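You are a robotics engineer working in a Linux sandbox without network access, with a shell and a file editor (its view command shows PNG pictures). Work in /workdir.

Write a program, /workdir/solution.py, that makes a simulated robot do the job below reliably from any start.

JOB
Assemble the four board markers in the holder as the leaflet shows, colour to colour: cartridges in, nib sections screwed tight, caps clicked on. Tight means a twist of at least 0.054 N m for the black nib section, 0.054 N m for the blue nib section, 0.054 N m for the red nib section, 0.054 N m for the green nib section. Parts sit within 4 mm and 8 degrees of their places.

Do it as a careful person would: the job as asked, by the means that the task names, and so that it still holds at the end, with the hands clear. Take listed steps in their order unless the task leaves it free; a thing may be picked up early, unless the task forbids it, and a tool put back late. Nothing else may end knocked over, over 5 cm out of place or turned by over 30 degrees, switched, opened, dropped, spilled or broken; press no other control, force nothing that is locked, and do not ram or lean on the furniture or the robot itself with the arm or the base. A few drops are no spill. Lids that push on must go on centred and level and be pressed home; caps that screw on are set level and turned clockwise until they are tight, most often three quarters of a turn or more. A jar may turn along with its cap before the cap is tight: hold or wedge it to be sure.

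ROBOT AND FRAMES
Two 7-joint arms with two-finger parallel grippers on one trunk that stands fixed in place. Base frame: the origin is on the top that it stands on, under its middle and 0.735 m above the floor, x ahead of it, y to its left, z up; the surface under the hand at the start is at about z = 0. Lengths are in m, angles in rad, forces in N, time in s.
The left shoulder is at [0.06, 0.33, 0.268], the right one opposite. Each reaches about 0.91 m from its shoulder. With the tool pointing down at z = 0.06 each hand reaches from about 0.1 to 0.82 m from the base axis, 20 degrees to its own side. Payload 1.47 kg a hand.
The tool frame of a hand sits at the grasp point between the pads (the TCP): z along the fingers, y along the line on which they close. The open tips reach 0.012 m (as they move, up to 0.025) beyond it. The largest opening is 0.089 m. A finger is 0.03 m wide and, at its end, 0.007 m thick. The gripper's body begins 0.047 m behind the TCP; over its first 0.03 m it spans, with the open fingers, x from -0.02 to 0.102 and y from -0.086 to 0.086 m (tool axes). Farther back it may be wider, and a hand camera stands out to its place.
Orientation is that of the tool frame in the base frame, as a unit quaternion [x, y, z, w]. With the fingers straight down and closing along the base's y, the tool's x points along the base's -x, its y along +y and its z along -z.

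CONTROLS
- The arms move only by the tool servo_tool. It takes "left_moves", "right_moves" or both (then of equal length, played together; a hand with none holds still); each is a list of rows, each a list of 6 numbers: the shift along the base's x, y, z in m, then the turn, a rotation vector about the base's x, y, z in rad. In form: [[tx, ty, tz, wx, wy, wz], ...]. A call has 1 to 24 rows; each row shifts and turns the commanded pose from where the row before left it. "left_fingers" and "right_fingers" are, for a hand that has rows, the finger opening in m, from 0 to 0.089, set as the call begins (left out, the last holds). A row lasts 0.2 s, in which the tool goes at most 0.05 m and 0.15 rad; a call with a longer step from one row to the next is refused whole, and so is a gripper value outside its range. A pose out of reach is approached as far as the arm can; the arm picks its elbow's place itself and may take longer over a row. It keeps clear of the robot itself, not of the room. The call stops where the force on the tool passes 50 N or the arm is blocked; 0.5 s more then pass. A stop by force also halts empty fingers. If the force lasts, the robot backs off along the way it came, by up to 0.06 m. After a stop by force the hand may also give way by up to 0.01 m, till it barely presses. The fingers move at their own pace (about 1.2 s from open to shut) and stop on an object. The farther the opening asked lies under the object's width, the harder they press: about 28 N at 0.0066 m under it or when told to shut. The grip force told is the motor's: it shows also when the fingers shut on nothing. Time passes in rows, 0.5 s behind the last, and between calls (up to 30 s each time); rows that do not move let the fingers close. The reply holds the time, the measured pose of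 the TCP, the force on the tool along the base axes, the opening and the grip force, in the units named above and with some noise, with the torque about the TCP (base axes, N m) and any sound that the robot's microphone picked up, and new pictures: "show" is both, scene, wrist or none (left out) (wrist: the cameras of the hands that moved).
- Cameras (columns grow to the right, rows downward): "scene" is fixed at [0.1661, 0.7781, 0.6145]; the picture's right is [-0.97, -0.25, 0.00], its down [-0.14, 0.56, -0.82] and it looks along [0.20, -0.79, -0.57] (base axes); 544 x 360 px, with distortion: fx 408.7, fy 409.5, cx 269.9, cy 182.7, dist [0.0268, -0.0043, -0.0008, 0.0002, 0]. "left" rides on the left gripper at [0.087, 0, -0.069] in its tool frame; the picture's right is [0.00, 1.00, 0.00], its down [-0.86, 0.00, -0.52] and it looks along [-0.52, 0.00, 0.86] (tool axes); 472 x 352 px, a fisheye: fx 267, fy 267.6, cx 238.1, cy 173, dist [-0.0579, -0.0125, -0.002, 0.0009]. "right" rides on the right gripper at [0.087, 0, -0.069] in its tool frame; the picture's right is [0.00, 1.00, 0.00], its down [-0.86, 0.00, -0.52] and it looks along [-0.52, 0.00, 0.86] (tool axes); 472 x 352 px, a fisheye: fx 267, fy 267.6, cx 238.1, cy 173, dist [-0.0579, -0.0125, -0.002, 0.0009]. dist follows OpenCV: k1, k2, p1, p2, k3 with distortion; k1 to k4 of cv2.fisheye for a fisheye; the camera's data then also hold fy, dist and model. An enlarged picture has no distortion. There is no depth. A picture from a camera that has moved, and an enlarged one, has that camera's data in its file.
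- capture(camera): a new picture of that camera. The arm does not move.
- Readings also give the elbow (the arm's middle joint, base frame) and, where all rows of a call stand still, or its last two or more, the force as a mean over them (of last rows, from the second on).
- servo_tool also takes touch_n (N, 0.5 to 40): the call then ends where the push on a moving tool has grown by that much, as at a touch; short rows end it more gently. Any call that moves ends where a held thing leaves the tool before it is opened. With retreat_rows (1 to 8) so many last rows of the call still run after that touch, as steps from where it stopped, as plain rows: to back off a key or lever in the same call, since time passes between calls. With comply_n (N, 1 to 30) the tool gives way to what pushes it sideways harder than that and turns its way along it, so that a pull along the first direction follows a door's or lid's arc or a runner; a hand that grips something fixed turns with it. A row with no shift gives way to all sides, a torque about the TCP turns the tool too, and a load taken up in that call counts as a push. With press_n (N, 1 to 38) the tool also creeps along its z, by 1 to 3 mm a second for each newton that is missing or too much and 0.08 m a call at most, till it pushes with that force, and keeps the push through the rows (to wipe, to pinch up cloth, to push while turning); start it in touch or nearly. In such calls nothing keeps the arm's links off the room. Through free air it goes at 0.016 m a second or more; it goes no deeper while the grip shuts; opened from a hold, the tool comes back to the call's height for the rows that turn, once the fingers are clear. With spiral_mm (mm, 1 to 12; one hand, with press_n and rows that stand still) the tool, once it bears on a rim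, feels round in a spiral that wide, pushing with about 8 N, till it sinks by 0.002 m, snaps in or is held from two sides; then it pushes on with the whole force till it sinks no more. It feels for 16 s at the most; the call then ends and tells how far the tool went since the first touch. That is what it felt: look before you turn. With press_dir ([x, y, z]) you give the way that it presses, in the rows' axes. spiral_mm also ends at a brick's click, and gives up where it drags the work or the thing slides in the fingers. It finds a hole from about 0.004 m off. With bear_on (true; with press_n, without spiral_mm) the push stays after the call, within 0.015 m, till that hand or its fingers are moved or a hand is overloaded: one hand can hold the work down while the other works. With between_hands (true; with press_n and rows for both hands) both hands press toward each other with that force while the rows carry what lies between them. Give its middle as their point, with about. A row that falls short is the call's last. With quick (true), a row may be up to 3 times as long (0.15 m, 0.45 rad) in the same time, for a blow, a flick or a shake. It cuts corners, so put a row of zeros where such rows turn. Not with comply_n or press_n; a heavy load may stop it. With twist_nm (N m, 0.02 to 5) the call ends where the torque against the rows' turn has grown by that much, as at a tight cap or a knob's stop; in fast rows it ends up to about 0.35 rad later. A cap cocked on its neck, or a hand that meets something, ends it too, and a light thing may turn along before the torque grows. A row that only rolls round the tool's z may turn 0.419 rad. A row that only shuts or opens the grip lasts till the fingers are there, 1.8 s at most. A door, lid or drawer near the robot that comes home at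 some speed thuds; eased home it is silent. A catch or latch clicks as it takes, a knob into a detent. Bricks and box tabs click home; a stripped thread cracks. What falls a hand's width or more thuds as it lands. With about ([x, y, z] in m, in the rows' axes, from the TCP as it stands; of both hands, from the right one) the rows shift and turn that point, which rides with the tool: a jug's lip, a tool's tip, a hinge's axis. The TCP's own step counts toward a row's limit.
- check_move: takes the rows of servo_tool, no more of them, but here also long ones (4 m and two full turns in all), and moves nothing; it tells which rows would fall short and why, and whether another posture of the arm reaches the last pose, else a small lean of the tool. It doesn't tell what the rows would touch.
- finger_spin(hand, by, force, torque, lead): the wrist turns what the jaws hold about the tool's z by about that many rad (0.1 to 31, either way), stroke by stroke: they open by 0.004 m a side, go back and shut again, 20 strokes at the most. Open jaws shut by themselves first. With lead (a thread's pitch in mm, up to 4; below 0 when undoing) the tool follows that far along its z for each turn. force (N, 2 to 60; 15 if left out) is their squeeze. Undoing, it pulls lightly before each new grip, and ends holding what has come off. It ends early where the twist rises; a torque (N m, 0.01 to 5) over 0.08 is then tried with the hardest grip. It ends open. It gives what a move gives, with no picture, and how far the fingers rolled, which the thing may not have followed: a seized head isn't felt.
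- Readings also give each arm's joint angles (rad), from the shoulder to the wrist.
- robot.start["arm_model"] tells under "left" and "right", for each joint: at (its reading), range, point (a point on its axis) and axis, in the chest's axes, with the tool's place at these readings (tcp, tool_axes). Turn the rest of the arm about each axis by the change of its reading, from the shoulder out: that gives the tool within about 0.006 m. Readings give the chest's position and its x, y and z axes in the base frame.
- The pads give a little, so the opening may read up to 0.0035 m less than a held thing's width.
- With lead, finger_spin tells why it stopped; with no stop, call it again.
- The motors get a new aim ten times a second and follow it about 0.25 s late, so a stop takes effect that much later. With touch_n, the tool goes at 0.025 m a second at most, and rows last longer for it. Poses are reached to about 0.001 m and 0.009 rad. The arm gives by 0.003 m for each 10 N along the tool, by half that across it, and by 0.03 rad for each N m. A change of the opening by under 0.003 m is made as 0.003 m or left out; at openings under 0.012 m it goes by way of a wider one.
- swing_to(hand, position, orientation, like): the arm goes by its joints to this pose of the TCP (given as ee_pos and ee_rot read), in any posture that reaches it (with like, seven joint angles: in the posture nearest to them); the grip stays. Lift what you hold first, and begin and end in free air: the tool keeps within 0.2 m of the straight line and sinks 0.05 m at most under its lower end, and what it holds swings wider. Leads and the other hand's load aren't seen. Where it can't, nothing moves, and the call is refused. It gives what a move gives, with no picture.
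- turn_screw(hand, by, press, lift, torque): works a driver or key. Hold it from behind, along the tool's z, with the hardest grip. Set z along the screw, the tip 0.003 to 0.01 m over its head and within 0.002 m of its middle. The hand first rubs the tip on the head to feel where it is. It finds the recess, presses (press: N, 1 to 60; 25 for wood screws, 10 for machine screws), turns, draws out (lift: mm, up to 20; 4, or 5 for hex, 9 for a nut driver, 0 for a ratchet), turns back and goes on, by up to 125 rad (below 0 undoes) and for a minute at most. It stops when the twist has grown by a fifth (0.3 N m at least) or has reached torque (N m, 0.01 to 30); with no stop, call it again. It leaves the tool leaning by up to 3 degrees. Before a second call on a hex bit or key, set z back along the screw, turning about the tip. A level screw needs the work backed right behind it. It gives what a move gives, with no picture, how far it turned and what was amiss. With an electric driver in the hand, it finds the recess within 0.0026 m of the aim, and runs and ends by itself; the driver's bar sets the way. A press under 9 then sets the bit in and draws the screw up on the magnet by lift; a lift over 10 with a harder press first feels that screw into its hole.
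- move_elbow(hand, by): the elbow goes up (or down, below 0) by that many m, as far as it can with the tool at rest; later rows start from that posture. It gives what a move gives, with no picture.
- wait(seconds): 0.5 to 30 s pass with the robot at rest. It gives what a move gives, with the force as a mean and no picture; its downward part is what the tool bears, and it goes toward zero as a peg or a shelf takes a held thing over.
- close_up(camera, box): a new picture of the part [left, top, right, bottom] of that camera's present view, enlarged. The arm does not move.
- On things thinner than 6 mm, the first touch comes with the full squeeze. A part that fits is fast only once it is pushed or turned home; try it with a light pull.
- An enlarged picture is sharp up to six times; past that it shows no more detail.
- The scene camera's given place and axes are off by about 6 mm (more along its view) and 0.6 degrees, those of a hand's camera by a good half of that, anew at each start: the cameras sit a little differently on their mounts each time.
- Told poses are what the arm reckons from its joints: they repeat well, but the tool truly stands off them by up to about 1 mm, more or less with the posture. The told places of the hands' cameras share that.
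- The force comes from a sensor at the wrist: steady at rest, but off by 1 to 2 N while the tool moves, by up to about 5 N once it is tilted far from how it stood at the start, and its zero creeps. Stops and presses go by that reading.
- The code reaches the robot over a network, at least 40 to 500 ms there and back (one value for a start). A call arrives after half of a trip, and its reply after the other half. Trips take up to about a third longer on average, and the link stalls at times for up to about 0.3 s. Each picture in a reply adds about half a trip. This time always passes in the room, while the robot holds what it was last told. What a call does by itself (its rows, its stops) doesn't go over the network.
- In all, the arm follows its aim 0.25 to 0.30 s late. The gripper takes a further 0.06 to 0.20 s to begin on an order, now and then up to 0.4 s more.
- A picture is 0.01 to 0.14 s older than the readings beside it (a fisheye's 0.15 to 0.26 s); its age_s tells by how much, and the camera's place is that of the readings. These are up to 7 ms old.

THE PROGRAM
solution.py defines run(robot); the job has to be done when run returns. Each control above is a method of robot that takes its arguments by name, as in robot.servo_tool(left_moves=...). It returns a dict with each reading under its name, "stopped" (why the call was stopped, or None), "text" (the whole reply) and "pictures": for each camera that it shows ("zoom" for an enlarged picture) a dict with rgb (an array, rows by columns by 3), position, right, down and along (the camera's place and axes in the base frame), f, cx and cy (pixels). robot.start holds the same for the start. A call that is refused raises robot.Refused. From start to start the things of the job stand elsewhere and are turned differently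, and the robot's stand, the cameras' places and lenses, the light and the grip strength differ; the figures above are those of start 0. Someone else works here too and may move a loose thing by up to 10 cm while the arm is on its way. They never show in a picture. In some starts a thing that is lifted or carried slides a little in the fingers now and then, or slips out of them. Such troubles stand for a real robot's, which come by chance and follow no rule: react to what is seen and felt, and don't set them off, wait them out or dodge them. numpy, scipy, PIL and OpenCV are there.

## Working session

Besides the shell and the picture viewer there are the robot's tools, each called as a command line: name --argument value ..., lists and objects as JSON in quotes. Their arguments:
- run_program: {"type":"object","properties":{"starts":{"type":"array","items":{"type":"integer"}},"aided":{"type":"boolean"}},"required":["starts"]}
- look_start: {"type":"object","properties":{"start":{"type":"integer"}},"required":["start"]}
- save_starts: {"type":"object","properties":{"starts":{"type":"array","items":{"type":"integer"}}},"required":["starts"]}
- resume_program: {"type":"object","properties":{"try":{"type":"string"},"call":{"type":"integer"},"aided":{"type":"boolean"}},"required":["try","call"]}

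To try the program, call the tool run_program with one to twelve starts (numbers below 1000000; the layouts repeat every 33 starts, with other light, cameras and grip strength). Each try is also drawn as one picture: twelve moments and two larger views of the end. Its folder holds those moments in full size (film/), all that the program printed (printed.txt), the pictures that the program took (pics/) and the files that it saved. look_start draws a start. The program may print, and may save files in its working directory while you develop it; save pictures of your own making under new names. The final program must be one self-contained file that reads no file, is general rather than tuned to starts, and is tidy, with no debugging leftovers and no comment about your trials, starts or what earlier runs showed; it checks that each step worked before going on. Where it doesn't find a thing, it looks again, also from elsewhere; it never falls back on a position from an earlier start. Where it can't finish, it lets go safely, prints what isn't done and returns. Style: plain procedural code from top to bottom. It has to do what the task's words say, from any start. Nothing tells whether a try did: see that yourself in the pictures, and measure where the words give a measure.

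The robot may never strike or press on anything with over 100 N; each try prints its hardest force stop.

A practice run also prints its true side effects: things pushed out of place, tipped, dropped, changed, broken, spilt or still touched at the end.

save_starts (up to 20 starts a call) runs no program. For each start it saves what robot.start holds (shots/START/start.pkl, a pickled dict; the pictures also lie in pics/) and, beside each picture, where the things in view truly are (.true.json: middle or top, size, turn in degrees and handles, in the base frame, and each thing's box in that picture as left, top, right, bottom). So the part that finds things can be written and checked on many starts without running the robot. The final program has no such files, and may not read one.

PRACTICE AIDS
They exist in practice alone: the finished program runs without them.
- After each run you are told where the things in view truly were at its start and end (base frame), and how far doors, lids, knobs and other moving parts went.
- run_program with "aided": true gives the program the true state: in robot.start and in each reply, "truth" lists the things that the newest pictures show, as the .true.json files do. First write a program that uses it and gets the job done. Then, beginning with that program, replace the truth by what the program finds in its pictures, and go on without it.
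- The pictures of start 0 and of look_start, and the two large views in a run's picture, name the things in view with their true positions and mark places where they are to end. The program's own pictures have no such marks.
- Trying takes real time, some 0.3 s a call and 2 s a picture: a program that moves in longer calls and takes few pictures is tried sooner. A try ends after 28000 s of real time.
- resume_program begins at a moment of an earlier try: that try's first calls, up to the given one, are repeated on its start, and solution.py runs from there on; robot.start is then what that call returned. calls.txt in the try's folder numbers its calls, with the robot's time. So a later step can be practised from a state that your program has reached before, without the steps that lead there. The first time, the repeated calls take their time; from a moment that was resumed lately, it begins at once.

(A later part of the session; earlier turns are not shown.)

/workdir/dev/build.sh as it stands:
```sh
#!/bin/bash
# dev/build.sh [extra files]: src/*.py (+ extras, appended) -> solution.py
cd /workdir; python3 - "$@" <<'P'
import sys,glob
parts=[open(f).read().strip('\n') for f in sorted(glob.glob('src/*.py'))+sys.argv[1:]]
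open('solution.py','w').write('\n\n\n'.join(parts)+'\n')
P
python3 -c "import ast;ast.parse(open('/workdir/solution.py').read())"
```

```bash
cd /workdir; dev/build.sh dev/trace.py
```

```text
(no output)
```

run_program --starts '[109,1010,88,200,203,207,211,214,217,221,223,228]' --aided true

```text
start 109: the program ran to its end; ended at 2840 s after 1423 calls; force stops 0; side effects: none; picture: runs/049_start109/film.png
truly, at the start (base frame, m): marker holder middle [0.311, 0.115, 0.024], turned -80.0 degrees; black barrel middle [0.437, 0.215, 0.055], turned -90.0 degrees; black ink cartridge middle [0.437, 0.015, 0.06], turned -90.0 degrees; blue barrel middle [0.437, 0.315, 0.055], turned -90.0 degrees; blue ink cartridge middle [0.437, -0.085, 0.06], turned -90.0 degrees; red barrel middle [0.437, 0.165, 0.055], turned -90.0 degrees; red ink cartridge middle [0.437, 0.065, 0.06], turned -90.0 degrees; green barrel middle [0.437, 0.265, 0.055], turned -90.0 degrees; green ink cartridge middle [0.437, -0.035, 0.06], turned -90.0 degrees; black nib section middle [0.398, 0.171, 0.017], turned -83.0 degrees; black marker cap middle [0.206, -0.002, 0.019], turned -179.0 degrees; blue nib section middle [0.36, 0.366, 0.017], turned 64.0 degrees; blue marker cap middle [0.192, 0.259, 0.019], turned -106.0 degrees; red nib section middle [0.384, 0.278, 0.017], turned 165.0 degrees; red marker cap middle [0.154, 0.208, 0.019], turned -134.0 degrees; green nib section middle [0.063, 0.218, 0.009], turned 61.0 degrees
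truly, at the end (base frame, m): marker holder middle [0.311, 0.115, 0.024], turned -81.0 degrees; black barrel middle [0.299, 0.188, 0.061], turned -31.0 degrees; black ink cartridge middle [0.3, 0.189, 0.07], turned 51.0 degrees; blue barrel middle [0.308, 0.139, 0.061], turned 21.0 degrees; blue ink cartridge middle [0.308, 0.139, 0.07], turned 20.0 degrees; red barrel middle [0.316, 0.09, 0.061], turned -10.0 degrees; red ink cartridge middle [0.315, 0.09, 0.07], turned 50.0 degrees; green barrel middle [0.324, 0.041, 0.061], turned -110.0 degrees; green ink cartridge middle [0.323, 0.04, 0.07], turned -108.0 degrees; black nib section middle [0.299, 0.188, 0.122], turned -103.0 degrees; black marker cap middle [0.299, 0.189, 0.136], turned 77.0 degrees; blue nib section middle [0.308, 0.139, 0.122], turned 170.0 degrees; blue marker cap middle [0.308, 0.139, 0.136], turned 46.0 degrees; red nib section middle [0.316, 0.09, 0.122], turned 5.0 degrees; red marker cap middle [0.316, 0.09, 0.136], turned 8.0 degrees; green nib section middle [0.324, 0.041, 0.122], turned -180.0 degrees
All four markers are assembled.

start 1010: the simulator could not run this start; take another

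start 88: the program ran to its end; ended at 2900 s after 1441 calls; force stops 0; side effects: none; picture: runs/049_start88/film.png
truly, at the start (base frame, m): marker holder middle [0.367, 0.075, 0.024], turned -90.0 degrees; black barrel middle [0.487, 0.215, 0.055], turned -90.0 degrees; black ink cartridge middle [0.487, 0.015, 0.06], turned -90.0 degrees; blue barrel middle [0.487, 0.315, 0.055], turned -90.0 degrees; blue ink cartridge middle [0.487, -0.085, 0.06], turned -90.0 degrees; red barrel middle [0.487, 0.165, 0.055], turned -90.0 degrees; red ink cartridge middle [0.487, 0.065, 0.06], turned -90.0 degrees; green barrel middle [0.487, 0.265, 0.055], turned -90.0 degrees; green ink cartridge middle [0.487, -0.035, 0.06], turned -90.0 degrees; black nib section middle [0.264, 0.059, 0.017], turned 72.0 degrees; black marker cap middle [0.164, -0.021, 0.011], turned -124.0 degrees; blue nib section middle [0.508, 0.36, 0.017], turned 73.0 degrees; blue marker cap middle [0.332, 0.263, 0.019], turned -162.0 degrees; red nib section middle [0.17, 0.159, 0.009], turned -161.0 degrees; red marker cap middle [0.279, -0.113, 0.019], turned 42.0 degrees; green nib section middle [0.444, 0.138, 0.017], turned 17.0 degrees
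truly, at the end (base frame, m): marker holder middle [0.369, 0.074, 0.024], turned -90.0 degrees; black barrel middle [0.369, 0.149, 0.061], turned 56.0 degrees; black ink cartridge middle [0.368, 0.148, 0.07], turned 55.0 degrees; blue barrel middle [0.369, 0.099, 0.061], turned 128.0 degrees; blue ink cartridge middle [0.369, 0.098, 0.07], turned 82.0 degrees; red barrel middle [0.369, 0.049, 0.061], turned -30.0 degrees; red ink cartridge middle [0.369, 0.048, 0.07], turned 30.0 degrees; green barrel middle [0.369, -0.001, 0.061], turned 37.0 degrees; green ink cartridge middle [0.369, -0.002, 0.07], turned 96.0 degrees; black nib section middle [0.369, 0.149, 0.122], turned -155.0 degrees; black marker cap middle [0.369, 0.149, 0.136], turned 68.0 degrees; blue nib section middle [0.369, 0.099, 0.122], turned 38.0 degrees; blue marker cap middle [0.369, 0.099, 0.136], turned 0.0 degrees; red nib section middle [0.369, 0.049, 0.122], turned -133.0 degrees; red marker cap middle [0.369, 0.049, 0.138], turned 149.0 degrees; green nib section middle [0.369, -0.001, 0.122], turned 6.0 degrees
All four markers are assembled.

start 200: the program did not end by itself; ended at 266 s after 171 calls; force stops 0; side effects: none; picture: runs/049_start200/film.png
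truly, at the start (base frame, m): marker holder middle [0.157, 0.059, 0.016], turned -91.0 degrees; black barrel middle [0.487, 0.215, 0.055], turned -90.0 degrees; black ink cartridge middle [0.487, 0.015, 0.06], turned -90.0 degrees; blue barrel middle [0.487, 0.315, 0.055], turned -90.0 degrees; blue ink cartridge middle [0.487, -0.085, 0.06], turned -90.0 degrees; red barrel middle [0.487, 0.165, 0.055], turned -90.0 degrees; red ink cartridge middle [0.487, 0.065, 0.06], turned -90.0 degrees; green barrel middle [0.487, 0.265, 0.055], turned -90.0 degrees; green ink cartridge middle [0.487, -0.035, 0.06], turned -90.0 degrees; black nib section middle [0.148, -0.112, 0.009], turned 9.0 degrees; black marker cap middle [0.452, -0.082, 0.019], turned 167.0 degrees; blue nib section middle [0.388, 0.091, 0.017], turned -157.0 degrees; blue marker cap middle [0.449, 0.051, 0.019], turned -85.0 degrees; red nib section middle [0.354, 0.25, 0.017], turned 40.0 degrees; red marker cap middle [0.552, -0.111, 0.015], turned 59.0 degrees; green nib section middle [0.391, 0.308, 0.017], turned 72.0 degrees
truly, at the end (base frame, m): marker holder middle [0.157, 0.059, 0.016], turned -91.0 degrees; black barrel middle [0.487, 0.215, 0.055], turned -90.0 degrees; black ink cartridge middle [0.487, 0.015, 0.06], turned -90.0 degrees; blue barrel middle [0.487, 0.315, 0.055], turned -90.0 degrees; blue ink cartridge middle [0.487, -0.085, 0.06], turned -90.0 degrees; red barrel middle [0.487, 0.165, 0.055], turned -90.0 degrees; red ink cartridge middle [0.487, 0.065, 0.06], turned -90.0 degrees; green barrel middle [0.487, 0.265, 0.055], turned -90.0 degrees; green ink cartridge middle [0.487, -0.035, 0.06], turned -90.0 degrees; black nib section middle [0.148, -0.112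, 0.009], turned 9.0 degrees; black marker cap middle [0.452, -0.082, 0.019], turned 167.0 degrees; blue nib section middle [0.388, 0.091, 0.017], turned -157.0 degrees; blue marker cap middle [0.449, 0.051, 0.019], turned -85.0 degrees; red nib section middle [0.354, 0.25, 0.017], turned 40.0 degrees; red marker cap middle [0.552, -0.111, 0.015], turned 59.0 degrees; green nib section middle [0.391, 0.308, 0.017], turned 72.0 degrees

start 203: the simulator could not run this start; take another

start 207: the program ran to its end; ended at 3028 s after 1609 calls; force stops 0; side effects: none; picture: runs/049_start207/film.png
truly, at the start (base frame, m): marker holder middle [0.252, 0.11, 0.024], turned 89.0 degrees; black barrel middle [0.437, 0.215, 0.055], turned -90.0 degrees; black ink cartridge middle [0.437, 0.015, 0.06], turned -90.0 degrees; blue barrel middle [0.437, 0.315, 0.055], turned -90.0 degrees; blue ink cartridge middle [0.437, -0.085, 0.06], turned -90.0 degrees; red barrel middle [0.437, 0.165, 0.055], turned -90.0 degrees; red ink cartridge middle [0.437, 0.065, 0.06], turned -90.0 degrees; green barrel middle [0.437, 0.265, 0.055], turned -90.0 degrees; green ink cartridge middle [0.437, -0.035, 0.06], turned -90.0 degrees; black nib section middle [0.284, 0.354, 0.017], turned 125.0 degrees; black marker cap middle [0.299, -0.121, 0.019], turned -108.0 degrees; blue nib section middle [0.126, -0.019, 0.01], turned -92.0 degrees; blue marker cap middle [0.281, 0.257, 0.019], turned -179.0 degrees; red nib section middle [0.4, 0.12, 0.017], turned -13.0 degrees; red marker cap middle [0.231, 0.246, 0.019], turned 171.0 degrees; green nib section middle [0.374, 0.267, 0.017], turned 57.0 degrees
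truly, at the end (base frame, m): marker holder middle [0.253, 0.11, 0.024], turned 88.0 degrees; black barrel middle [0.252, 0.034, 0.061], turned 12.0 degrees; black ink cartridge middle [0.252, 0.034, 0.07], turned 77.0 degrees; blue barrel middle [0.253, 0.084, 0.061], turned 41.0 degrees; blue ink cartridge middle [0.253, 0.084, 0.07], turned 102.0 degrees; red barrel middle [0.254, 0.135, 0.061], turned -153.0 degrees; red ink cartridge middle [0.254, 0.135, 0.07], turned 166.0 degrees; green barrel middle [0.256, 0.184, 0.061], turned 57.0 degrees; green ink cartridge middle [0.256, 0.184, 0.07], turned -138.0 degrees; black nib section middle [0.252, 0.034, 0.122], turned 174.0 degrees; black marker cap middle [0.252, 0.034, 0.136], turned 1.0 degrees; blue nib section middle [0.253, 0.084, 0.122], turned -151.0 degrees; blue marker cap middle [0.253, 0.084, 0.136], turned 39.0 degrees; red nib section middle [0.254, 0.135, 0.122], turned -48.0 degrees; red marker cap middle [0.254, 0.135, 0.136], turned 1.0 degrees; green nib section middle [0.256, 0.184, 0.122], turned -140.0 degrees
All four markers are assembled.

start 211: the program ran to its end; ended at 3372 s after 1802 calls; force stops 0; side effects: none; picture: runs/049_start211/film.png
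truly, at the start (base frame, m): marker holder middle [0.308, -0.117, 0.024], turned 176.0 degrees; black barrel middle [0.487, 0.215, 0.055], turned -90.0 degrees; black ink cartridge middle [0.487, 0.015, 0.06], turned -90.0 degrees; blue barrel middle [0.487, 0.315, 0.055], turned -90.0 degrees; blue ink cartridge middle [0.487, -0.085, 0.06], turned -90.0 degrees; red barrel middle [0.487, 0.165, 0.055], turned -90.0 degrees; red ink cartridge middle [0.487, 0.065, 0.06], turned -90.0 degrees; green barrel middle [0.487, 0.265, 0.055], turned -90.0 degrees; green ink cartridge middle [0.487, -0.035, 0.06], turned -90.0 degrees; black nib section middle [0.456, 0.151, 0.017], turned 9.0 degrees; black marker cap middle [0.45, -0.156, 0.011], turned -90.0 degrees; blue nib section middle [0.161, 0.057, 0.009], turned 111.0 degrees; blue marker cap middle [0.304, 0.368, 0.019], turned -44.0 degrees; red nib section middle [0.339, 0.013, 0.017], turned -106.0 degrees; red marker cap middle [0.19, 0.27, 0.016], turned -152.0 degrees; green nib section middle [0.37, 0.354, 0.017], turned -51.0 degrees
truly, at the end (base frame, m): marker holder middle [0.309, -0.118, 0.024], turned 176.0 degrees; black barrel middle [0.384, -0.124, 0.061], turned -2.0 degrees; black ink cartridge middle [0.384, -0.124, 0.07], turned 38.0 degrees; blue barrel middle [0.334, -0.12, 0.061], turned 22.0 degrees; blue ink cartridge middle [0.334, -0.121, 0.07], turned 52.0 degrees; red barrel middle [0.285, -0.116, 0.061], turned 49.0 degrees; red ink cartridge middle [0.285, -0.116, 0.07], turned 68.0 degrees; green barrel middle [0.235, -0.113, 0.061], turned 0.0 degrees; green ink cartridge middle [0.235, -0.113, 0.07], turned 76.0 degrees; black nib section middle [0.384, -0.124, 0.122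], turned -92.0 degrees; black marker cap middle [0.384, -0.124, 0.136], turned -44.0 degrees; blue nib section middle [0.334, -0.12, 0.122], turned -134.0 degrees; blue marker cap middle [0.334, -0.12, 0.136], turned 115.0 degrees; red nib section middle [0.285, -0.116, 0.122], turned -72.0 degrees; red marker cap middle [0.285, -0.116, 0.136], turned 25.0 degrees; green nib section middle [0.235, -0.113, 0.122], turned -106.0 degrees
All four markers are assembled.

start 214: the program ran to its end; ended at 2506 s after 1412 calls; force stops 0; side effects: none; picture: runs/049_start214/film.png
truly, at the start (base frame, m): marker holder middle [0.41, 0.157, 0.024], turned -95.0 degrees; black barrel middle [0.487, 0.215, 0.055], turned -90.0 degrees; black ink cartridge middle [0.487, 0.015, 0.06], turned -90.0 degrees; blue barrel middle [0.487, 0.315, 0.055], turned -90.0 degrees; blue ink cartridge middle [0.487, -0.085, 0.06], turned -90.0 degrees; red barrel middle [0.487, 0.165, 0.055], turned -90.0 degrees; red ink cartridge middle [0.487, 0.065, 0.06], turned -90.0 degrees; green barrel middle [0.487, 0.265, 0.055], turned -90.0 degrees; green ink cartridge middle [0.487, -0.035, 0.06], turned -90.0 degrees; black nib section middle [0.32, 0.037, 0.017], turned 138.0 degrees; black marker cap middle [0.328, -0.123, 0.019], turned 64.0 degrees; blue nib section middle [0.312, 0.1, 0.017], turned -120.0 degrees; blue marker cap middle [0.264, -0.032, 0.019], turned 52.0 degrees; red nib section middle [0.23, 0.187, 0.017], turned -106.0 degrees; red marker cap middle [0.3, 0.257, 0.019], turned -61.0 degrees; green nib section middle [0.215, 0.242, 0.017], turned 153.0 degrees
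truly, at the end (base frame, m): marker holder middle [0.412, 0.157, 0.024], turned -95.0 degrees; black barrel middle [0.419, 0.231, 0.061], turned 84.0 degrees; black ink cartridge middle [0.419, 0.231, 0.07], turned 116.0 degrees; blue barrel middle [0.414, 0.181, 0.061], turned 40.0 degrees; blue ink cartridge middle [0.415, 0.181, 0.07], turned 130.0 degrees; red barrel middle [0.41, 0.131, 0.061], turned 71.0 degrees; red ink cartridge middle [0.41, 0.131, 0.07], turned 81.0 degrees; green barrel middle [0.406, 0.082, 0.061], turned 116.0 degrees; green ink cartridge middle [0.406, 0.082, 0.07], turned 32.0 degrees; black nib section middle [0.419, 0.231, 0.122], turned -170.0 degrees; black marker cap middle [0.419, 0.231, 0.136], turned 28.0 degrees; blue nib section middle [0.415, 0.181, 0.122], turned 25.0 degrees; blue marker cap middle [0.415, 0.181, 0.136], turned -17.0 degrees; red nib section middle [0.41, 0.131, 0.122], turned -6.0 degrees; red marker cap middle [0.41, 0.131, 0.136], turned 176.0 degrees; green nib section middle [0.406, 0.082, 0.122], turned 45.0 degrees
All four markers are assembled.

start 217: the program ran to its end; ended at 3248 s after 1596 calls; force stops 0; side effects: none; picture: runs/049_start217/film.png
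truly, at the start (base frame, m): marker holder middle [0.346, 0.395, 0.024], turned -95.0 degrees; black barrel middle [0.487, 0.515, 0.055], turned -90.0 degrees; black ink cartridge middle [0.487, 0.315, 0.06], turned -90.0 degrees; blue barrel middle [0.487, 0.615, 0.055], turned -90.0 degrees; blue ink cartridge middle [0.487, 0.215, 0.06], turned -90.0 degrees; red barrel middle [0.487, 0.465, 0.055], turned -90.0 degrees; red ink cartridge middle [0.487, 0.365, 0.06], turned -90.0 degrees; green barrel middle [0.487, 0.565, 0.055], turned -90.0 degrees; green ink cartridge middle [0.487, 0.265, 0.06], turned -90.0 degrees; black nib section middle [0.223, 0.29, 0.017], turned -75.0 degrees; black marker cap middle [0.346, 0.252, 0.019], turned 159.0 degrees; blue nib section middle [0.208, 0.437, 0.017], turned -96.0 degrees; blue marker cap middle [0.495, 0.174, 0.019], turned -87.0 degrees; red nib section middle [0.401, 0.618, 0.017], turned 145.0 degrees; red marker cap middle [0.424, 0.265, 0.019], turned 119.0 degrees; green nib section middle [0.088, 0.536, 0.009], turned 158.0 degrees
truly, at the end (base frame, m): marker holder middle [0.348, 0.395, 0.024], turned -95.0 degrees; black barrel middle [0.354, 0.47, 0.061], turned 97.0 degrees; black ink cartridge middle [0.355, 0.469, 0.07], turned 67.0 degrees; blue barrel middle [0.35, 0.42, 0.061], turned 62.0 degrees; blue ink cartridge middle [0.35, 0.42, 0.07], turned 113.0 degrees; red barrel middle [0.346, 0.37, 0.061], turned 84.0 degrees; red ink cartridge middle [0.346, 0.369, 0.07], turned 84.0 degrees; green barrel middle [0.342, 0.32, 0.061], turned 75.0 degrees; green ink cartridge middle [0.342, 0.32, 0.07], turned 63.0 degrees; black nib section middle [0.354, 0.47, 0.122], turned -69.0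 degrees; black marker cap middle [0.354, 0.47, 0.136], turned 145.0 degrees; blue nib section middle [0.35, 0.42, 0.122], turned 124.0 degrees; blue marker cap middle [0.35, 0.42, 0.136], turned 170.0 degrees; red nib section middle [0.346, 0.37, 0.122], turned 118.0 degrees; red marker cap middle [0.346, 0.37, 0.136], turned 14.0 degrees; green nib section middle [0.342, 0.32, 0.122], turned 104.0 degrees
All four markers are assembled.

start 221: the program ran to its end; ended at 2920 s after 1560 calls; force stops 0; side effects: none; picture: runs/049_start221/film.png
truly, at the start (base frame, m): marker holder middle [0.334, 0.134, 0.024], turned -58.0 degrees; black barrel middle [0.456, 0.218, 0.055], turned -90.0 degrees; black ink cartridge middle [0.455, 0.018, 0.06], turned -90.0 degrees; blue barrel middle [0.457, 0.318, 0.055], turned -90.0 degrees; blue ink cartridge middle [0.454, -0.082, 0.06], turned -90.0 degrees; red barrel middle [0.456, 0.168, 0.055], turned -90.0 degrees; red ink cartridge middle [0.455, 0.068, 0.06], turned -90.0 degrees; green barrel middle [0.457, 0.268, 0.055], turned -90.0 degrees; green ink cartridge middle [0.454, -0.032, 0.06], turned -90.0 degrees; black nib section middle [0.11, 0.135, 0.009], turned -156.0 degrees; black marker cap middle [0.408, -0.109, 0.019], turned 138.0 degrees; blue nib section middle [0.549, 0.318, 0.009], turned -90.0 degrees; blue marker cap middle [0.402, 0.296, 0.019], turned -143.0 degrees; red nib section middle [0.142, 0.081, 0.009], turned 143.0 degrees; red marker cap middle [0.347, -0.096, 0.019], turned -133.0 degrees; green nib section middle [0.254, 0.265, 0.017], turned -131.0 degrees
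truly, at the end (base frame, m): marker holder middle [0.335, 0.134, 0.024], turned -58.0 degrees; black barrel middle [0.295, 0.197, 0.061], turned 93.0 degrees; black ink cartridge middle [0.296, 0.197, 0.07], turned -76.0 degrees; blue barrel middle [0.322, 0.155, 0.061], turned 62.0 degrees; blue ink cartridge middle [0.323, 0.154, 0.07], turned 60.0 degrees; red barrel middle [0.349, 0.112, 0.061], turned 49.0 degrees; red ink cartridge middle [0.349, 0.112, 0.07], turned 46.0 degrees; green barrel middle [0.375, 0.07, 0.061], turned 99.0 degrees; green ink cartridge middle [0.375, 0.069, 0.07], turned 99.0 degrees; black nib section middle [0.295, 0.197, 0.122], turned -37.0 degrees; black marker cap middle [0.295, 0.197, 0.136], turned 95.0 degrees; blue nib section middle [0.322, 0.155, 0.122], turned -71.0 degrees; blue marker cap middle [0.322, 0.155, 0.136], turned 15.0 degrees; red nib section middle [0.349, 0.112, 0.122], turned -78.0 degrees; red marker cap middle [0.349, 0.112, 0.136], turned -152.0 degrees; green nib section middle [0.375, 0.07, 0.122], turned 39.0 degrees
All four markers are assembled.

start 223: the simulator could not run this start; take another

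start 228: the simulator could not run this start; take another
```

```bash
cd /workdir; free -m; for s in 1010 200 203 223 228; do echo "== $s"; ls runs/049_start$s 2>/dev/null | tr '\n' ' '; tail -n 4 runs/049_start$s/printed.txt runs/049_start$s/trace.txt runs/049_start$s/calls.txt 2>/dev/null | cut -c1-200; done; df -h /workdir /tmp | cat; dmesg 2>/dev/null | tail -3; cat /sys/fs/cgroup/memory.max /sys/fs/cgroup/memory.peak /sys/fs/cgroup/memory.events 2>/dev/null
```

```text
               total        used        free      shared  buff/cache   available
Mem:            3984         399        3238          13         607        3584
Swap:              0           0           0
== 1010
pics printed.txt sight.pkl solution.py trace.txt ==> runs/049_start1010/printed.txt <==

==> runs/049_start1010/trace.txt <==
28 calibrate left True (-1.2 0.6 -4.4)
136  arm left 11 views rms 0.47 turn (-10.1 -7.0 2.6) zeros (4.8 1.9 -0.4 -3.1 -5.2 3.9 -0.3)
136  arm right 5 views rms 0.29 turn (-3.0 0.5 -3.7) zeros (-0.4 -1.2 -0.2 0.3 0.3 0.8 -0.3)
136  holder 0.93 (0.4 -0.6 0.4)
== 200
calls.txt film film.png pics printed.txt sight.pkl solution.py trace.txt ==> runs/049_start200/printed.txt <==

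==> runs/049_start200/trace.txt <==
137  confirm blue cap True 0.95->0.94 (449.8 51.1 18.4) up-0.0 err(0.8 0.1 -0.6) tilt90
147  confirm blue nib True 0.92->0.96 (388.5 90.9 17.0) up-0.1 err(0.5 -0.1 -0.0) tilt98
160  confirm red nib True 0.91->0.96 (354.4 249.7 17.0) up-0.1 err(0.4 -0.3 -0.0) tilt98
171  confirm green cap True 0.85->0.94 (409.9 187.5 18.4) up-0.0 

==> runs/049_start200/calls.txt <==
168 262.1 s close_up
169 264.2 s swing_to
170 265.5 s wait
171 265.7 s close_up
== 203
pics printed.txt sight.pkl solution.py trace.txt ==> runs/049_start203/printed.txt <==

==> runs/049_start203/trace.txt <==
125  arm right 5 views rms 0.27 turn (-3.0 -0.4 4.5) zeros (-0.5 -0.9 -0.6 1.4 0.2 -0.7 0.4)
125  holder 0.93 (0.9 0.2 -0.0)
138  confirm red cap True 0.95->0.96 (421.4 210.2 18.4) up-0.0 err(0.4 -0.8 -0.6) tilt90
151  confirm blue nib True 0.92->0.96 (72.6 610.3 9.0) up-0.1 err(0.6 0.3 -0.0) tilt99
== 223
pics printed.txt sight.pkl solution.py trace.txt ==> runs/049_start223/printed.txt <==

==> runs/049_start223/trace.txt <==
124  arm left 9 views rms 0.35 turn (-2.0 1.7 1.1) zeros (-1.2 2.2 1.2 -0.2 -1.8 1.7 -0.1)
124  arm right 5 views rms 0.26 turn (-3.0 1.3 -2.7) zeros (1.4 -0.3 -0.9 0.0 1.8 -0.4 -0.2)
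124  holder 0.91 (-0.3 0.4 -0.3)
139  confirm red cap True 0.94->0.96 (315.5 520.5 18.4) up-0.0 err(-0.5 0.5 -0.6) tilt90
== 228
pics printed.txt sight.pkl solution.py trace.txt ==> runs/049_start228/printed.txt <==

==> runs/049_start228/trace.txt <==
140  confirm blue cap True 0.95->0.95 (218.5 604.3 18.4) up-0.0 err(0.5 0.3 -0.6) tilt90
150  confirm red cap True 0.95->0.96 (435.3 303.8 18.4) up-0.0 err(0.3 0.8 -0.6) tilt90
161  confirm blue nib True 0.93->0.96 (299.4 581.7 17.0) up-0.1 err(0.4 0.7 -0.0) tilt98
174  confirm green cap True 0.91->0.95 (381.3 196.6 18.4) up-0.0 
Filesystem      Size  Used Avail Use% Mounted on
/dev/vda        252G   16G   66G  19% /
/dev/vda        252G   16G   66G  19% /
```

```bash
cd /workdir && sed -n '/== cap red/,/== cap green/p' runs/049_start88/trace.txt | cut -c1-200; grep -h " arm \| holder 0" runs/049_start*/trace.txt | grep -v target| cut -c1-150
```

```text
1302 == cap red
1302  take left b-90 open+16 roll0.0 grip2.5 cost13.1
1310   see 0.95 moved (0.9 -0.5 -0.0) err(1.2 -0.1 -0.6) tilt90
1328  in hand 0.67/0.54 nom (0.8 -0.2 -0.9) turn -0.008 true-nom(tool)(1.0 0.6 -1.1) tilt1
1328  target 0.50 err(-1.0 -0.8 -1.2) tilt0 (-0.3 -1.3 0.0)
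1330  lower_in (0.2 0.1 3.6)
1348   top 0.85 (1.4 -1.8 -0.4) [-0.005  0.001] err(0.0 0.3 0.1) tilt0 rolls [-2.   2.1] left 
1353     ! servo stopped in row 7 (left hand): the force on the tool changed by as much as was asked; the commanded pose now li heard: snap
1371   top 0.85 (1.2 -1.5 -0.7) [-0.006  0.   ] err(-0.2 -0.5 -0.2) tilt0 rolls [-2.   2.1] left 
1372  click done
1372 == cap green
136  arm left 11 views rms 0.47 turn (-10.1 -7.0 2.6) zeros (4.8 1.9 -0.4 -3.1 -5.2 3.9 -0.3)
136  arm right 5 views rms 0.29 turn (-3.0 0.5 -3.7) zeros (-0.4 -1.2 -0.2 0.3 0.3 0.8 -0.3)
136  holder 0.93 (0.4 -0.6 0.4)
129  arm left 12 views rms 0.55 turn (1.6 -1.2 -11.3) zeros (5.2 -0.8 -8.8 1.4 4.7 -3.2 0.6)
129  arm right 5 views rms 0.28 turn (4.8 -3.0 3.2) zeros (0.4 1.2 0.4 -1.5 -1.7 0.3 0.3)
129  holder 0.92 (0.8 1.0 0.2)
232 stock True holder 0.9227120843205863 missing [] [0.63, 0.62, 0.59, 0.56, 0.55, 0.54, 0.49, 0.47, 0.95, 0.96, 0.96, 0.87, 0.85, 0.96, 0.75, 0.74]
125  arm left 9 views rms 0.49 turn (-5.3 -1.8 2.6) zeros (-1.3 -2.6 2.0 -1.1 2.3 -3.0 -0.2)
125  arm right 5 views rms 0.26 turn (-1.7 0.4 1.9) zeros (-1.4 -0.5 0.2 -0.2 0.4 0.4 0.2)
125  holder 0.88 (0.3 -0.5 0.3)
125  arm left 11 views rms 0.56 turn (-5.2 -1.1 2.3) zeros (0.1 0.5 0.4 -2.2 1.0 1.3 -0.2)
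125  arm right 5 views rms 0.27 turn (-3.0 -0.4 4.5) zeros (-0.5 -0.9 -0.6 1.4 0.2 -0.7 0.4)
125  holder 0.93 (0.9 0.2 -0.0)
130  arm left 11 views rms 0.49 turn (-3.7 3.2 0.2) zeros (0.9 -0.1 -1.4 -2.0 0.1 -0.5 0.0)
130  arm right 5 views rms 0.19 turn (-2.8 -4.0 4.4) zeros (0.9 0.1 0.1 -0.5 -0.1 -0.9 0.4)
130  holder 0.94 (0.1 -0.1 0.1)
223 stock True holder 0.9419422806140988 missing [] [0.69, 0.66, 0.61, 0.6, 0.59, 0.56, 0.51, 0.51, 0.92, 0.92, 0.96, 0.95, 0.96, 0.94, 0.83, 0.86]
131  arm left 11 views rms 0.45 turn (3.5 2.0 -1.2) zeros (-1.2 0.3 -0.6 0.6 0.2 -1.6 0.1)
131  arm right 5 views rms 0.29 turn (3.5 -1.6 -1.8) zeros (-0.0 0.6 0.5 -0.6 -0.3 -0.7 -0.2)
131  holder 0.92 (0.6 0.4 -0.6)
229 stock True holder 0.9237388434387165 missing [] [0.66, 0.6, 0.59, 0.53, 0.53, 0.53, 0.5, 0.49, 0.96, 0.96, 0.92, 0.96, 0.82, 0.88, 0.71, 0.59]
129  arm left 10 views rms 0.44 turn (-3.6 -4.5 0.1) zeros (0.7 0.8 -0.8 -0.7 -0.4 -0.1 -0.0)
129  arm right 5 views rms 0.3 turn (-8.1 -0.3 0.1) zeros (-1.0 0.0 0.6 0.4 -0.7 -0.4 0.0)
129  holder 0.94 (0.7 0.1 -0.7)
223 stock True holder 0.9420306192060407 missing [] [0.6, 0.6, 0.56, 0.55, 0.55, 0.52, 0.51, 0.46, 0.96, 0.96, 0.96, 0.96, 0.93, 0.87, 0.82, 0.78]
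129  arm left 13 views rms 0.77 turn (-0.6 -3.6 0.7) zeros (1.3 -4.1 1.7 -0.9 -2.2 2.9 -0.0)
129  arm right 5 views rms 0.27 turn (4.5 -1.3 1.5) zeros (-1.1 -0.2 -0.2 -0.2 0.1 0.0 0.2)
129  holder 0.89 (1.0 0.1 0.3)
221 stock True holder 0.8863570863837438 missing [] [0.68, 0.63, 0.63, 0.6, 0.59, 0.58, 0.55, 0.51, 0.96, 0.96, 0.95, 0.96, 0.88, 0.79, 0.77, 0.88]
136  arm left 11 views rms 0.36 turn (1.4 0.3 2.0) zeros (1.6 -0.1 -1.3 -0.9 -0.8 0.9 -0.2)
136  arm right 5 views rms 0.3 turn (-4.9 -4.9 -0.9) zeros (-0.9 -1.6 -0.6 1.3 1.1 0.4 -0.1)
136  holder 0.92 (-0.2 -0.2 0.4)
234 stock True holder 0.9241434872613741 missing [] [0.63, 0.6, 0.55, 0.54, 0.53, 0.52, 0.52, 0.5, 0.96, 0.96, 0.96, 0.95, 0.94, 0.8, 0.86, 0.8]
124  arm left 9 views rms 0.35 turn (-2.0 1.7 1.1) zeros (-1.2 2.2 1.2 -0.2 -1.8 1.7 -0.1)
124  arm right 5 views rms 0.26 turn (-3.0 1.3 -2.7) zeros (1.4 -0.3 -0.9 0.0 1.8 -0.4 -0.2)
124  holder 0.91 (-0.3 0.4 -0.3)
126  arm left 11 views rms 0.42 turn (0.3 -4.3 4.8) zeros (-2.8 -0.0 0.3 -2.3 0.5 0.9 -0.4)
126  arm right 5 views rms 0.28 turn (1.3 -3.2 2.7) zeros (0.9 -0.4 -0.7 -0.4 -0.2 -0.7 0.3)
126  holder 0.87 (0.6 0.2 -0.0)
134  arm left 12 views rms 0.38 turn (-1.0 -0.6 -3.6) zeros (3.2 -0.3 -2.3 -0.3 -1.7 1.1 0.3)
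134  arm right 5 views rms 0.24 turn (2.8 -1.1 2.6) zeros (0.3 -2.1 0.4 -0.4 -0.8 0.9 0.3)
134  holder 0.92 (0.7 0.1 0.5)
227 stock True holder 0.9235076241447654 missing [] [0.68, 0.61, 0.59, 0.56, 0.54, 0.53, 0.53, 0.51, 0.96, 0.96, 0.94, 0.95, 0.96, 0.91, 0.96, 0.84]
```

```bash
cd /workdir; awk '$1>=1349 && $1<=1362' runs/049_start88/log.txt | cut -c1-250; echo; awk '/== cap blue/{f=1} f&&/snap/{print $1; exit}' runs/049_start88/trace.txt | while read n; do awk -v n=$n '$1>=n-3 && $1<=n+6' runs/049_start88/log.txt | cut -c1-250; done; echo; grep -h -A1 "snap" runs/04[1-49]*/trace.txt | grep -c snap;  grep -h "snap" runs/04[1-49]*/trace.txt | grep -c "stopped in row"; grep -h -A1 "stopped in row.*snap" runs/04[1-49]*/trace.txt | grep " top " | cut -c1-110
```

```text
1349 2724.9 servo_tool left 1x(0.0 0.0 0.0)[0. 0. 0.] {'left_fingers': 0.0} -> (367.4 49.6 217.8) F[-0.3, -0.8, -0.7] T0.0 w0.0 q[0.39, -0.17, 0.33, 2.25, 0.06, 1.06, 1.06]  
1350 2726.3 servo_tool left 2x(1.7 -1.3 -27.5)[-0.01  0.   -0.  ] {} -> (370.0 47.9 190.1) F[-0.3, -1.1, -0.4] T-0.01 w0.0 q[0.39, -0.13, 0.34, 2.29, 0.05, 0.97, 1.06]  
1351 2727.6 servo_tool left 1x(-0.9 0.5 0.3)[-0.  0. -0.] {} -> (368.2 49.1 190.5) F[-0.5, -0.7, -0.6] T-0.01 w0.0 q[0.39, -0.14, 0.34, 2.3, 0.06, 0.97, 1.06]  
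1352 2732.9 servo_tool left 1x(0.9 -0.7 -0.1)[-0.  0. -0.] {} -> (369.6 48.8 190.4) F[-0.4, -0.6, -0.9] T0.0 w0.0 q[0.39, -0.14, 0.34, 2.3, 0.06, 0.97, 1.06]  
1353 2735.3 servo_tool left 7x(-0.5 -0.4 -12.0)[-0.  0. -0.] {'touch_n': 2} -> (369.3 47.5 181.3) F[-0.7, -0.8, -0.1] T0.0 w0.0 q[0.39, -0.12, 0.34, 2.31, 0.06, 0.95, 1.05] stopped in row 7 (left hand): the force on the tool changed by as much as was
1354 2737.1 servo_tool left 4x(-0.2 0.9 0.0)[0. 0. 0.] {'press_n': 5.9333333333333345} -> (370.4 47.9 180.7) F[-0.7, -0.7, 6.3] T0.0 w0.0 q[0.39, -0.12, 0.33, 2.31, 0.06, 0.94, 1.05]  
1355 2740.0 servo_tool left 4x(-1.3 0.5 0.0)[0. 0. 0.] {'press_n': 11.966666666666669} -> (370.4 46.7 180.6) F[-0.7, -0.7, 12.3] T0.0 w0.0 q[0.39, -0.12, 0.34, 2.31, 0.06, 0.94, 1.05]  
1356 2742.0 servo_tool left 4x(-1.3 1.7 0.0)[0. 0. 0.] {'press_n': 18.0} -> (370.1 47.8 180.3) F[-0.8, -0.7, 18.8] T0.0 w0.0 q[0.39, -0.13, 0.34, 2.32, 0.06, 0.93, 1.05]  
1357 2743.8 servo_tool left 4x(-1.0 0.6 0.0)[0. 0. 0.] {'press_n': 18} -> (369.2 48.3 180.4) F[-1.0, -0.9, 18.3] T-0.01 w0.0 q[0.39, -0.13, 0.34, 2.32, 0.06, 0.93, 1.05]  
1358 2745.7 servo_tool left 4x(-0.1 0.1 0.0)[0. 0. 0.] {'press_n': 9.65} -> (367.6 49.6 180.5) F[-0.1, -0.8, 9.0] T-0.01 w0.0 q[0.39, -0.13, 0.34, 2.32, 0.06, 0.94, 1.05]  
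1359 2747.6 servo_tool left 4x(1.5 -1.2 0.0)[0. 0. 0.] {'press_n': 1.0} -> (367.1 49.8 181.0) F[-0.2, -1.0, 2.1] T-0.01 w0.0 q[0.39, -0.13, 0.34, 2.32, 0.06, 0.95, 1.05]  
1360 2749.4 servo_tool left 4x(2.0 -1.4 0.0)[0. 0. 0.] {'press_n': 1} -> (369.5 48.1 180.9) F[-0.8, -0.7, 1.5] T-0.02 w0.0 q[0.39, -0.12, 0.34, 2.31, 0.06, 0.95, 1.05]  
1361 2750.7 servo_tool left 1x(0.0 0.0 20.0)[0. 0. 0.] {} -> (369.3 48.0 200.8) F[-0.6, -0.6, -0.9] T-0.02 w0.0 q[0.39, -0.14, 0.33, 2.27, 0.06, 1.01, 1.05]  
1362 2752.8 servo_tool left 1x(0.0 0.0 0.0)[0. 0. 0.] {'left_fingers': 0.028} -> (369.4 47.9 200.7) F[-0.7, -0.6, -0.8] T-0.03 w0.0281 q[0.39, -0.14, 0.33, 2.27, 0.06, 1.01, 1.05]  

1282 2593.5 servo_tool left 1x(-0.2 0.1 -0.9)[-0. -0.  0.] {} -> (369.3 98.2 189.3) F[-0.2, -0.6, -0.7] T-0.01 w0.0 q[0.46, -0.23, 0.18, 2.4, 0.05, 0.97, 1.07]  
1283 2594.7 servo_tool left 1x(-0.3 -0.2 0.8)[-0.  0.  0.] {} -> (369.3 98.0 190.5) F[-0.2, -0.7, -0.6] T-0.01 w0.0 q[0.46, -0.24, 0.18, 2.4, 0.05, 0.98, 1.07]  
1284 2597.2 servo_tool left 7x(-0.3 0.0 -12.4)[-0.  0.  0.] {'touch_n': 2} -> (369.5 98.0 181.2) F[-0.1, -0.3, 0.2] T-0.01 w0.0 q[0.46, -0.22, 0.18, 2.41, 0.05, 0.95, 1.07] stopped in row 7 (left hand): the force on the tool changed by as much as was
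1285 2599.1 servo_tool left 4x(-0.5 0.0 0.0)[0. 0. 0.] {'press_n': 9.1} -> (370.3 96.6 179.4) F[-0.6, -0.3, 7.7] T-0.01 w0.0 q[0.46, -0.22, 0.18, 2.42, 0.05, 0.94, 1.07]  ['heard: snap']
1286 2600.9 servo_tool left 4x(-1.3 1.4 0.0)[0. 0. 0.] {'press_n': 18.0} -> (371.1 97.1 179.4) F[-1.0, -0.6, 18.8] T-0.01 w0.0 q[0.46, -0.22, 0.18, 2.42, 0.05, 0.92, 1.06]  
1287 2602.7 servo_tool left 4x(-2.1 1.0 0.0)[0. 0. 0.] {'press_n': 18} -> (368.9 97.7 179.1) F[-0.5, -0.5, 16.8] T-0.02 w0.0 q[0.46, -0.23, 0.18, 2.43, 0.05, 0.92, 1.07]  
1288 2604.5 servo_tool left 4x(0.1 0.4 0.0)[0. 0. 0.] {'press_n': 8.9} -> (367.3 99.0 179.7) F[0.1, -0.4, 8.7] T-0.02 w0.0 q[0.46, -0.24, 0.18, 2.43, 0.05, 0.93, 1.07]  
1289 2606.3 servo_tool left 4x(1.7 -0.9 0.0)[0. 0. 0.] {'press_n': 1.0} -> (367.4 99.6 180.0) F[-0.1, -0.6, 1.7] T-0.01 w0.0 q[0.46, -0.23, 0.18, 2.43, 0.05, 0.94, 1.06]  
1290 2608.1 servo_tool left 4x(1.6 -1.6 0.0)[0. 0. 0.] {'press_n': 1} -> (368.5 97.8 179.9) F[-0.1, -0.4, 1.8] T-0.02 w0.0 q[0.46, -0.22, 0.18, 2.42, 0.05, 0.94, 1.07]  
1291 2609.3 servo_tool left 1x(0.0 0.0 20.0)[0. 0. 0.] {} -> (368.2 98.8 198.8) F[-0.7, -0.7, -0.7] T-0.02 w0.0 q[0.46, -0.25, 0.18, 2.39, 0.05, 1.0, 1.06]  

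192
2
1604   top 0.83 (1.9 -0.7 -0.2) [ 0.005 -0.003]  rolls [-1.9  2.2] left 
1371   top 0.85 (1.2 -1.5 -0.7) [-0.006  0.   ] err(-0.2 -0.5 -0.2) tilt0 rolls [-2.   2.1] left 
```

```bash
cd /workdir && sed -n 50,200p src/50_find.py; cat dev/resume.sh
```

```text
                        for a in np.arange(24) * np.pi / 12 for slope in np.arange(-3, 4) * 0.28])
    return ([(sloping, height) for height in (0.015, 0.03, 0.045)]
            + [(UP[None], SHAPES[kind]['spot'] + foot) for foot in (0.019, 0.035)])


def turned_round(part):
    """A part's pose with its ends swapped and its coloured stretch where it was."""
    lying_nib = part['kind'] == 'nib' and not is_upright(part)
    axis = part['axis'] * [-1, -1, 1 if lying_nib else -1]
    return dict(part, axis=axis, base=part['base'] + (part['axis'] - axis) * SHAPES[part['kind']]['hue'] / 2)


def slid_along(part, views):
    """A part's best pose on the line of its axis."""
    bases = part['base'] + np.outer(np.linspace(-0.6, 0.6, 61) * SHAPES[part['kind']]['hue'], part['axis'])
    return dict(part, base=bases[part_match(part, views, bases, np.tile(part['axis'], (61, 1))).argmax()])


def refit(part, views, shift, turn):
    """A loose part's pose from views from several sides, from a guess that may have it the wrong way round."""
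    axes, spread = frame(UP, part['axis']), np.array([shift, shift, shift, turn, turn, 0.15])
    if is_long(part['kind']):
        part = fit_part(part, views, axes, spread)
        guesses = [slid_along(guess, views) for guess in (part, turned_round(part))]
    else:
        guesses = [part, turned_round(part)] if part['kind'] == 'nib' else [part]
    part = max((fit_part(guess, views, axes, spread) for guess in guesses), key=lambda fit: fit['match'])
    if part['kind'] == 'cap' and right_way_round(part, views) < 0:
        part = turned_round(part)
    return fit_part(part, views, axes, spread / 2)


def rack_slots():
    middle, axes = world['board']
    return middle + np.outer(RACK_SLOTS, axes[:, 1]) + RACK_PLACE * axes[:, 0]


def rough_poses(part, views, solids, groups):
    """The most likely poses of a part outside the solids, each with the views that show it.

    Black spots are many, and run together with shadows and racks, so more of them are tried, and more widely.
    """
    reach, count = (4, 16) if part['colour'] == 'black' else (2, 6)
    x, y = np.meshgrid(*[np.arange(-reach, reach + 1) * 0.004] * 2)
    shifts, guesses = np.stack([x.ravel(), y.ravel(), 0 * x.ravel()], 1), []
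    for directions, height in groups:
        axes = np.repeat(directions, len(shifts), 0)
        places, more = spots(views, part['colour'], height + 0.005, 60), 0
        if 'board' in world and is_long(part['kind']) and len(directions) == 1:
            places, more = list(rack_slots() + UP * (height + 0.005)) + places, 4
        for place in [place for place in places if gap_to(solids, place[None], 0.0) > 0][:count + more]:
            near = showing(views, place)
            if len(near) > 1:
                bases = place + np.tile(shifts, (len(directions), 1)) - axes * SHAPES[part['kind']]['spot']
                scores = part_match(part, near, bases, axes, coarse=True)
                best = scores.argmax()
                guesses.append((scores[best], dict(part, base=bases[best], axis=axes[best]), near))
    distinct = []
    for score, guess, near in sorted(guesses, key=lambda guess: -guess[0]):
        if score > 0.15 and all(np.linalg.norm(guess['base'] - other['base']) > 0.006 for other, _ in distinct):
            distinct.append((guess, near))
    return distinct[:2 * len(groups)]


def find_parts(views, names, solids):
    """The poses of those of the named parts that the views show outside the solids. A single one may rest anyhow."""
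    candidates = []
    for kind, colour in names:
        groups = resting_axes(kind) + (odd_axes(kind) if len(names) == 1 else [])
        candidates += [refit(guess, near, 0.003, 0.1 if len(names) == 1 else 0.04)
                       for guess, near in rough_poses(dict(kind=kind, colour=colour), views, solids, groups)]
    found = {}
    for part in sorted(candidates, key=lambda part: -part['match']):
        name = part['kind'], part['colour']
        taken = [solid for other in found.values() for solid in part_solids(other)]
        spot = part['base'] + part['axis'] * SHAPES[part['kind']]['spot']
        if name not in found and part['match'] > FAIR_MATCH and gap_to(taken + solids, spot[None], 0.002) > 0:
            found[name] = part
    return found


def locate_board(parts):
    """The board's middle and axes, from the row in which barrels and cartridges stand in their racks, or None."""
    rods = np.array([part['base'] * [1, 1, 0] for part in parts.values() if part['axis'][2] > 0.9])
    board, most = None, 5
    for (left, right), slot in itertools.product(itertools.permutations(rods, 2), RACK_SLOTS):
        if left[1] - right[1] > 0.24:
            axes = frame(UP, np.cross(left - right, UP))
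            apart = rods[:, None] - left - np.outer(RACK_SLOTS - slot, axes[:, 1])
            misses = np.linalg.norm(apart, axis=2)
            count = np.maximum(0, 1 - (misses / 0.006) ** 2).sum()
            if count > most:
                board, most = (left + apart[misses < 0.006].mean(0) - axes @ [RACK_PLACE, slot, 0], axes), count
    return board


def at_rest(part):
    """A loose part's pose with the height and slope that the board or the table gives it, where that is plain."""
    kind, (middle, axes) = part['kind'], world['board']
    lying, dip = not is_upright(part), SHAPES[kind]['dip']
    ends = part['base'] + np.outer([0, 0.8 * length_of(kind)], part['axis'])
    outside = (np.abs((ends - middle) @ axes) - BOARD_HALF)[:, :2].max(1)
    if outside.max() > -0.002 and outside.min() < 0.011:
        return part
    axis = unit(part['axis'] * [1, 1, 0]) * np.cos(dip) - UP * np.sin(dip) if lying else UP * np.sign(part['axis'][2])
    base = middle_of(part) - axis * length_of(kind) / 2
    height = BOARD_TOP * (outside.max() < 0) + (SHAPES[kind]['rest'] if lying else length_of(kind) * (axis[2] < 0))
    plain = abs(base[2] - height) < 0.003 and angle_between(axis, part['axis']) < 0.08
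    return dict(part, axis=axis, base=np.r_[base[:2], height]) if plain else part


def locate_leaflet(views):
    """The foot and axes of the leaflet, by the grey panel on it; if that isn't seen, a pose that keeps well off it."""
    middle, axes = world['board']
    foot, lean = middle + axes[:, 0] * 0.171, turn_about(1, LEAFLET_LEAN)
    edges = [([0, y, u], [0, 0, way]) for y in np.linspace(-0.19, -0.06, 12) for u, way in ((0.049, -1), (0.091, 1))]
    edges += [([0, y, u], [0, way, 0]) for u in np.linspace(0.052, 0.088, 8) for y, way in ((-0.195, -1), (-0.057, 1))]
    points, ways = np.moveaxis(np.array(edges), 1, 0) @ (axes @ lean).T
    near = showing(views, foot + points.mean(0)) or views

    def score(offsets, widths=(0.001, 0.003)):
        moved = foot + offsets[:, None, :2] @ axes.T[:2] + points + offsets[:, None, 2:] * np.cross(UP, points)
        return agreement([rise(view, 'pale', moved, ways[None], widths) for view in near])

    grid = np.array(list(itertools.product(np.arange(-0.05, 0.07, 0.005), np.arange(-0.07, 0.07, 0.005), [0])))
    rough = grid[np.argmax(score(grid, (0.004,)))]
    offset = rough + climb(lambda offsets: score(rough + offsets), np.array([0.003, 0.003, 0.02]))
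    if score(offset[None])[0] < 0.3:
        return foot - axes[:, 0] * 0.03, axes
    return foot + axes[:, :2] @ offset[:2], turn_about(2, offset[2]) @ axes
#!/bin/bash
# dev/resume.sh runs/NNN_startS call [extra.py]: builds solution.py to resume from a saved state
cd /workdir; python3 - "$1" "$2" <<'P'
import sys,pickle,zlib,base64
S=pickle.load(open(sys.argv[1]+'/states.pkl','rb')); n=int(sys.argv[2]); assert n in S,list(S)
open('tmp/res.py','w').write(f"RESUME = ({n}, {base64.b64encode(zlib.compress(S[n])).decode()!r})\n")
P
dev/build.sh dev/trace.py tmp/res.py $3
```

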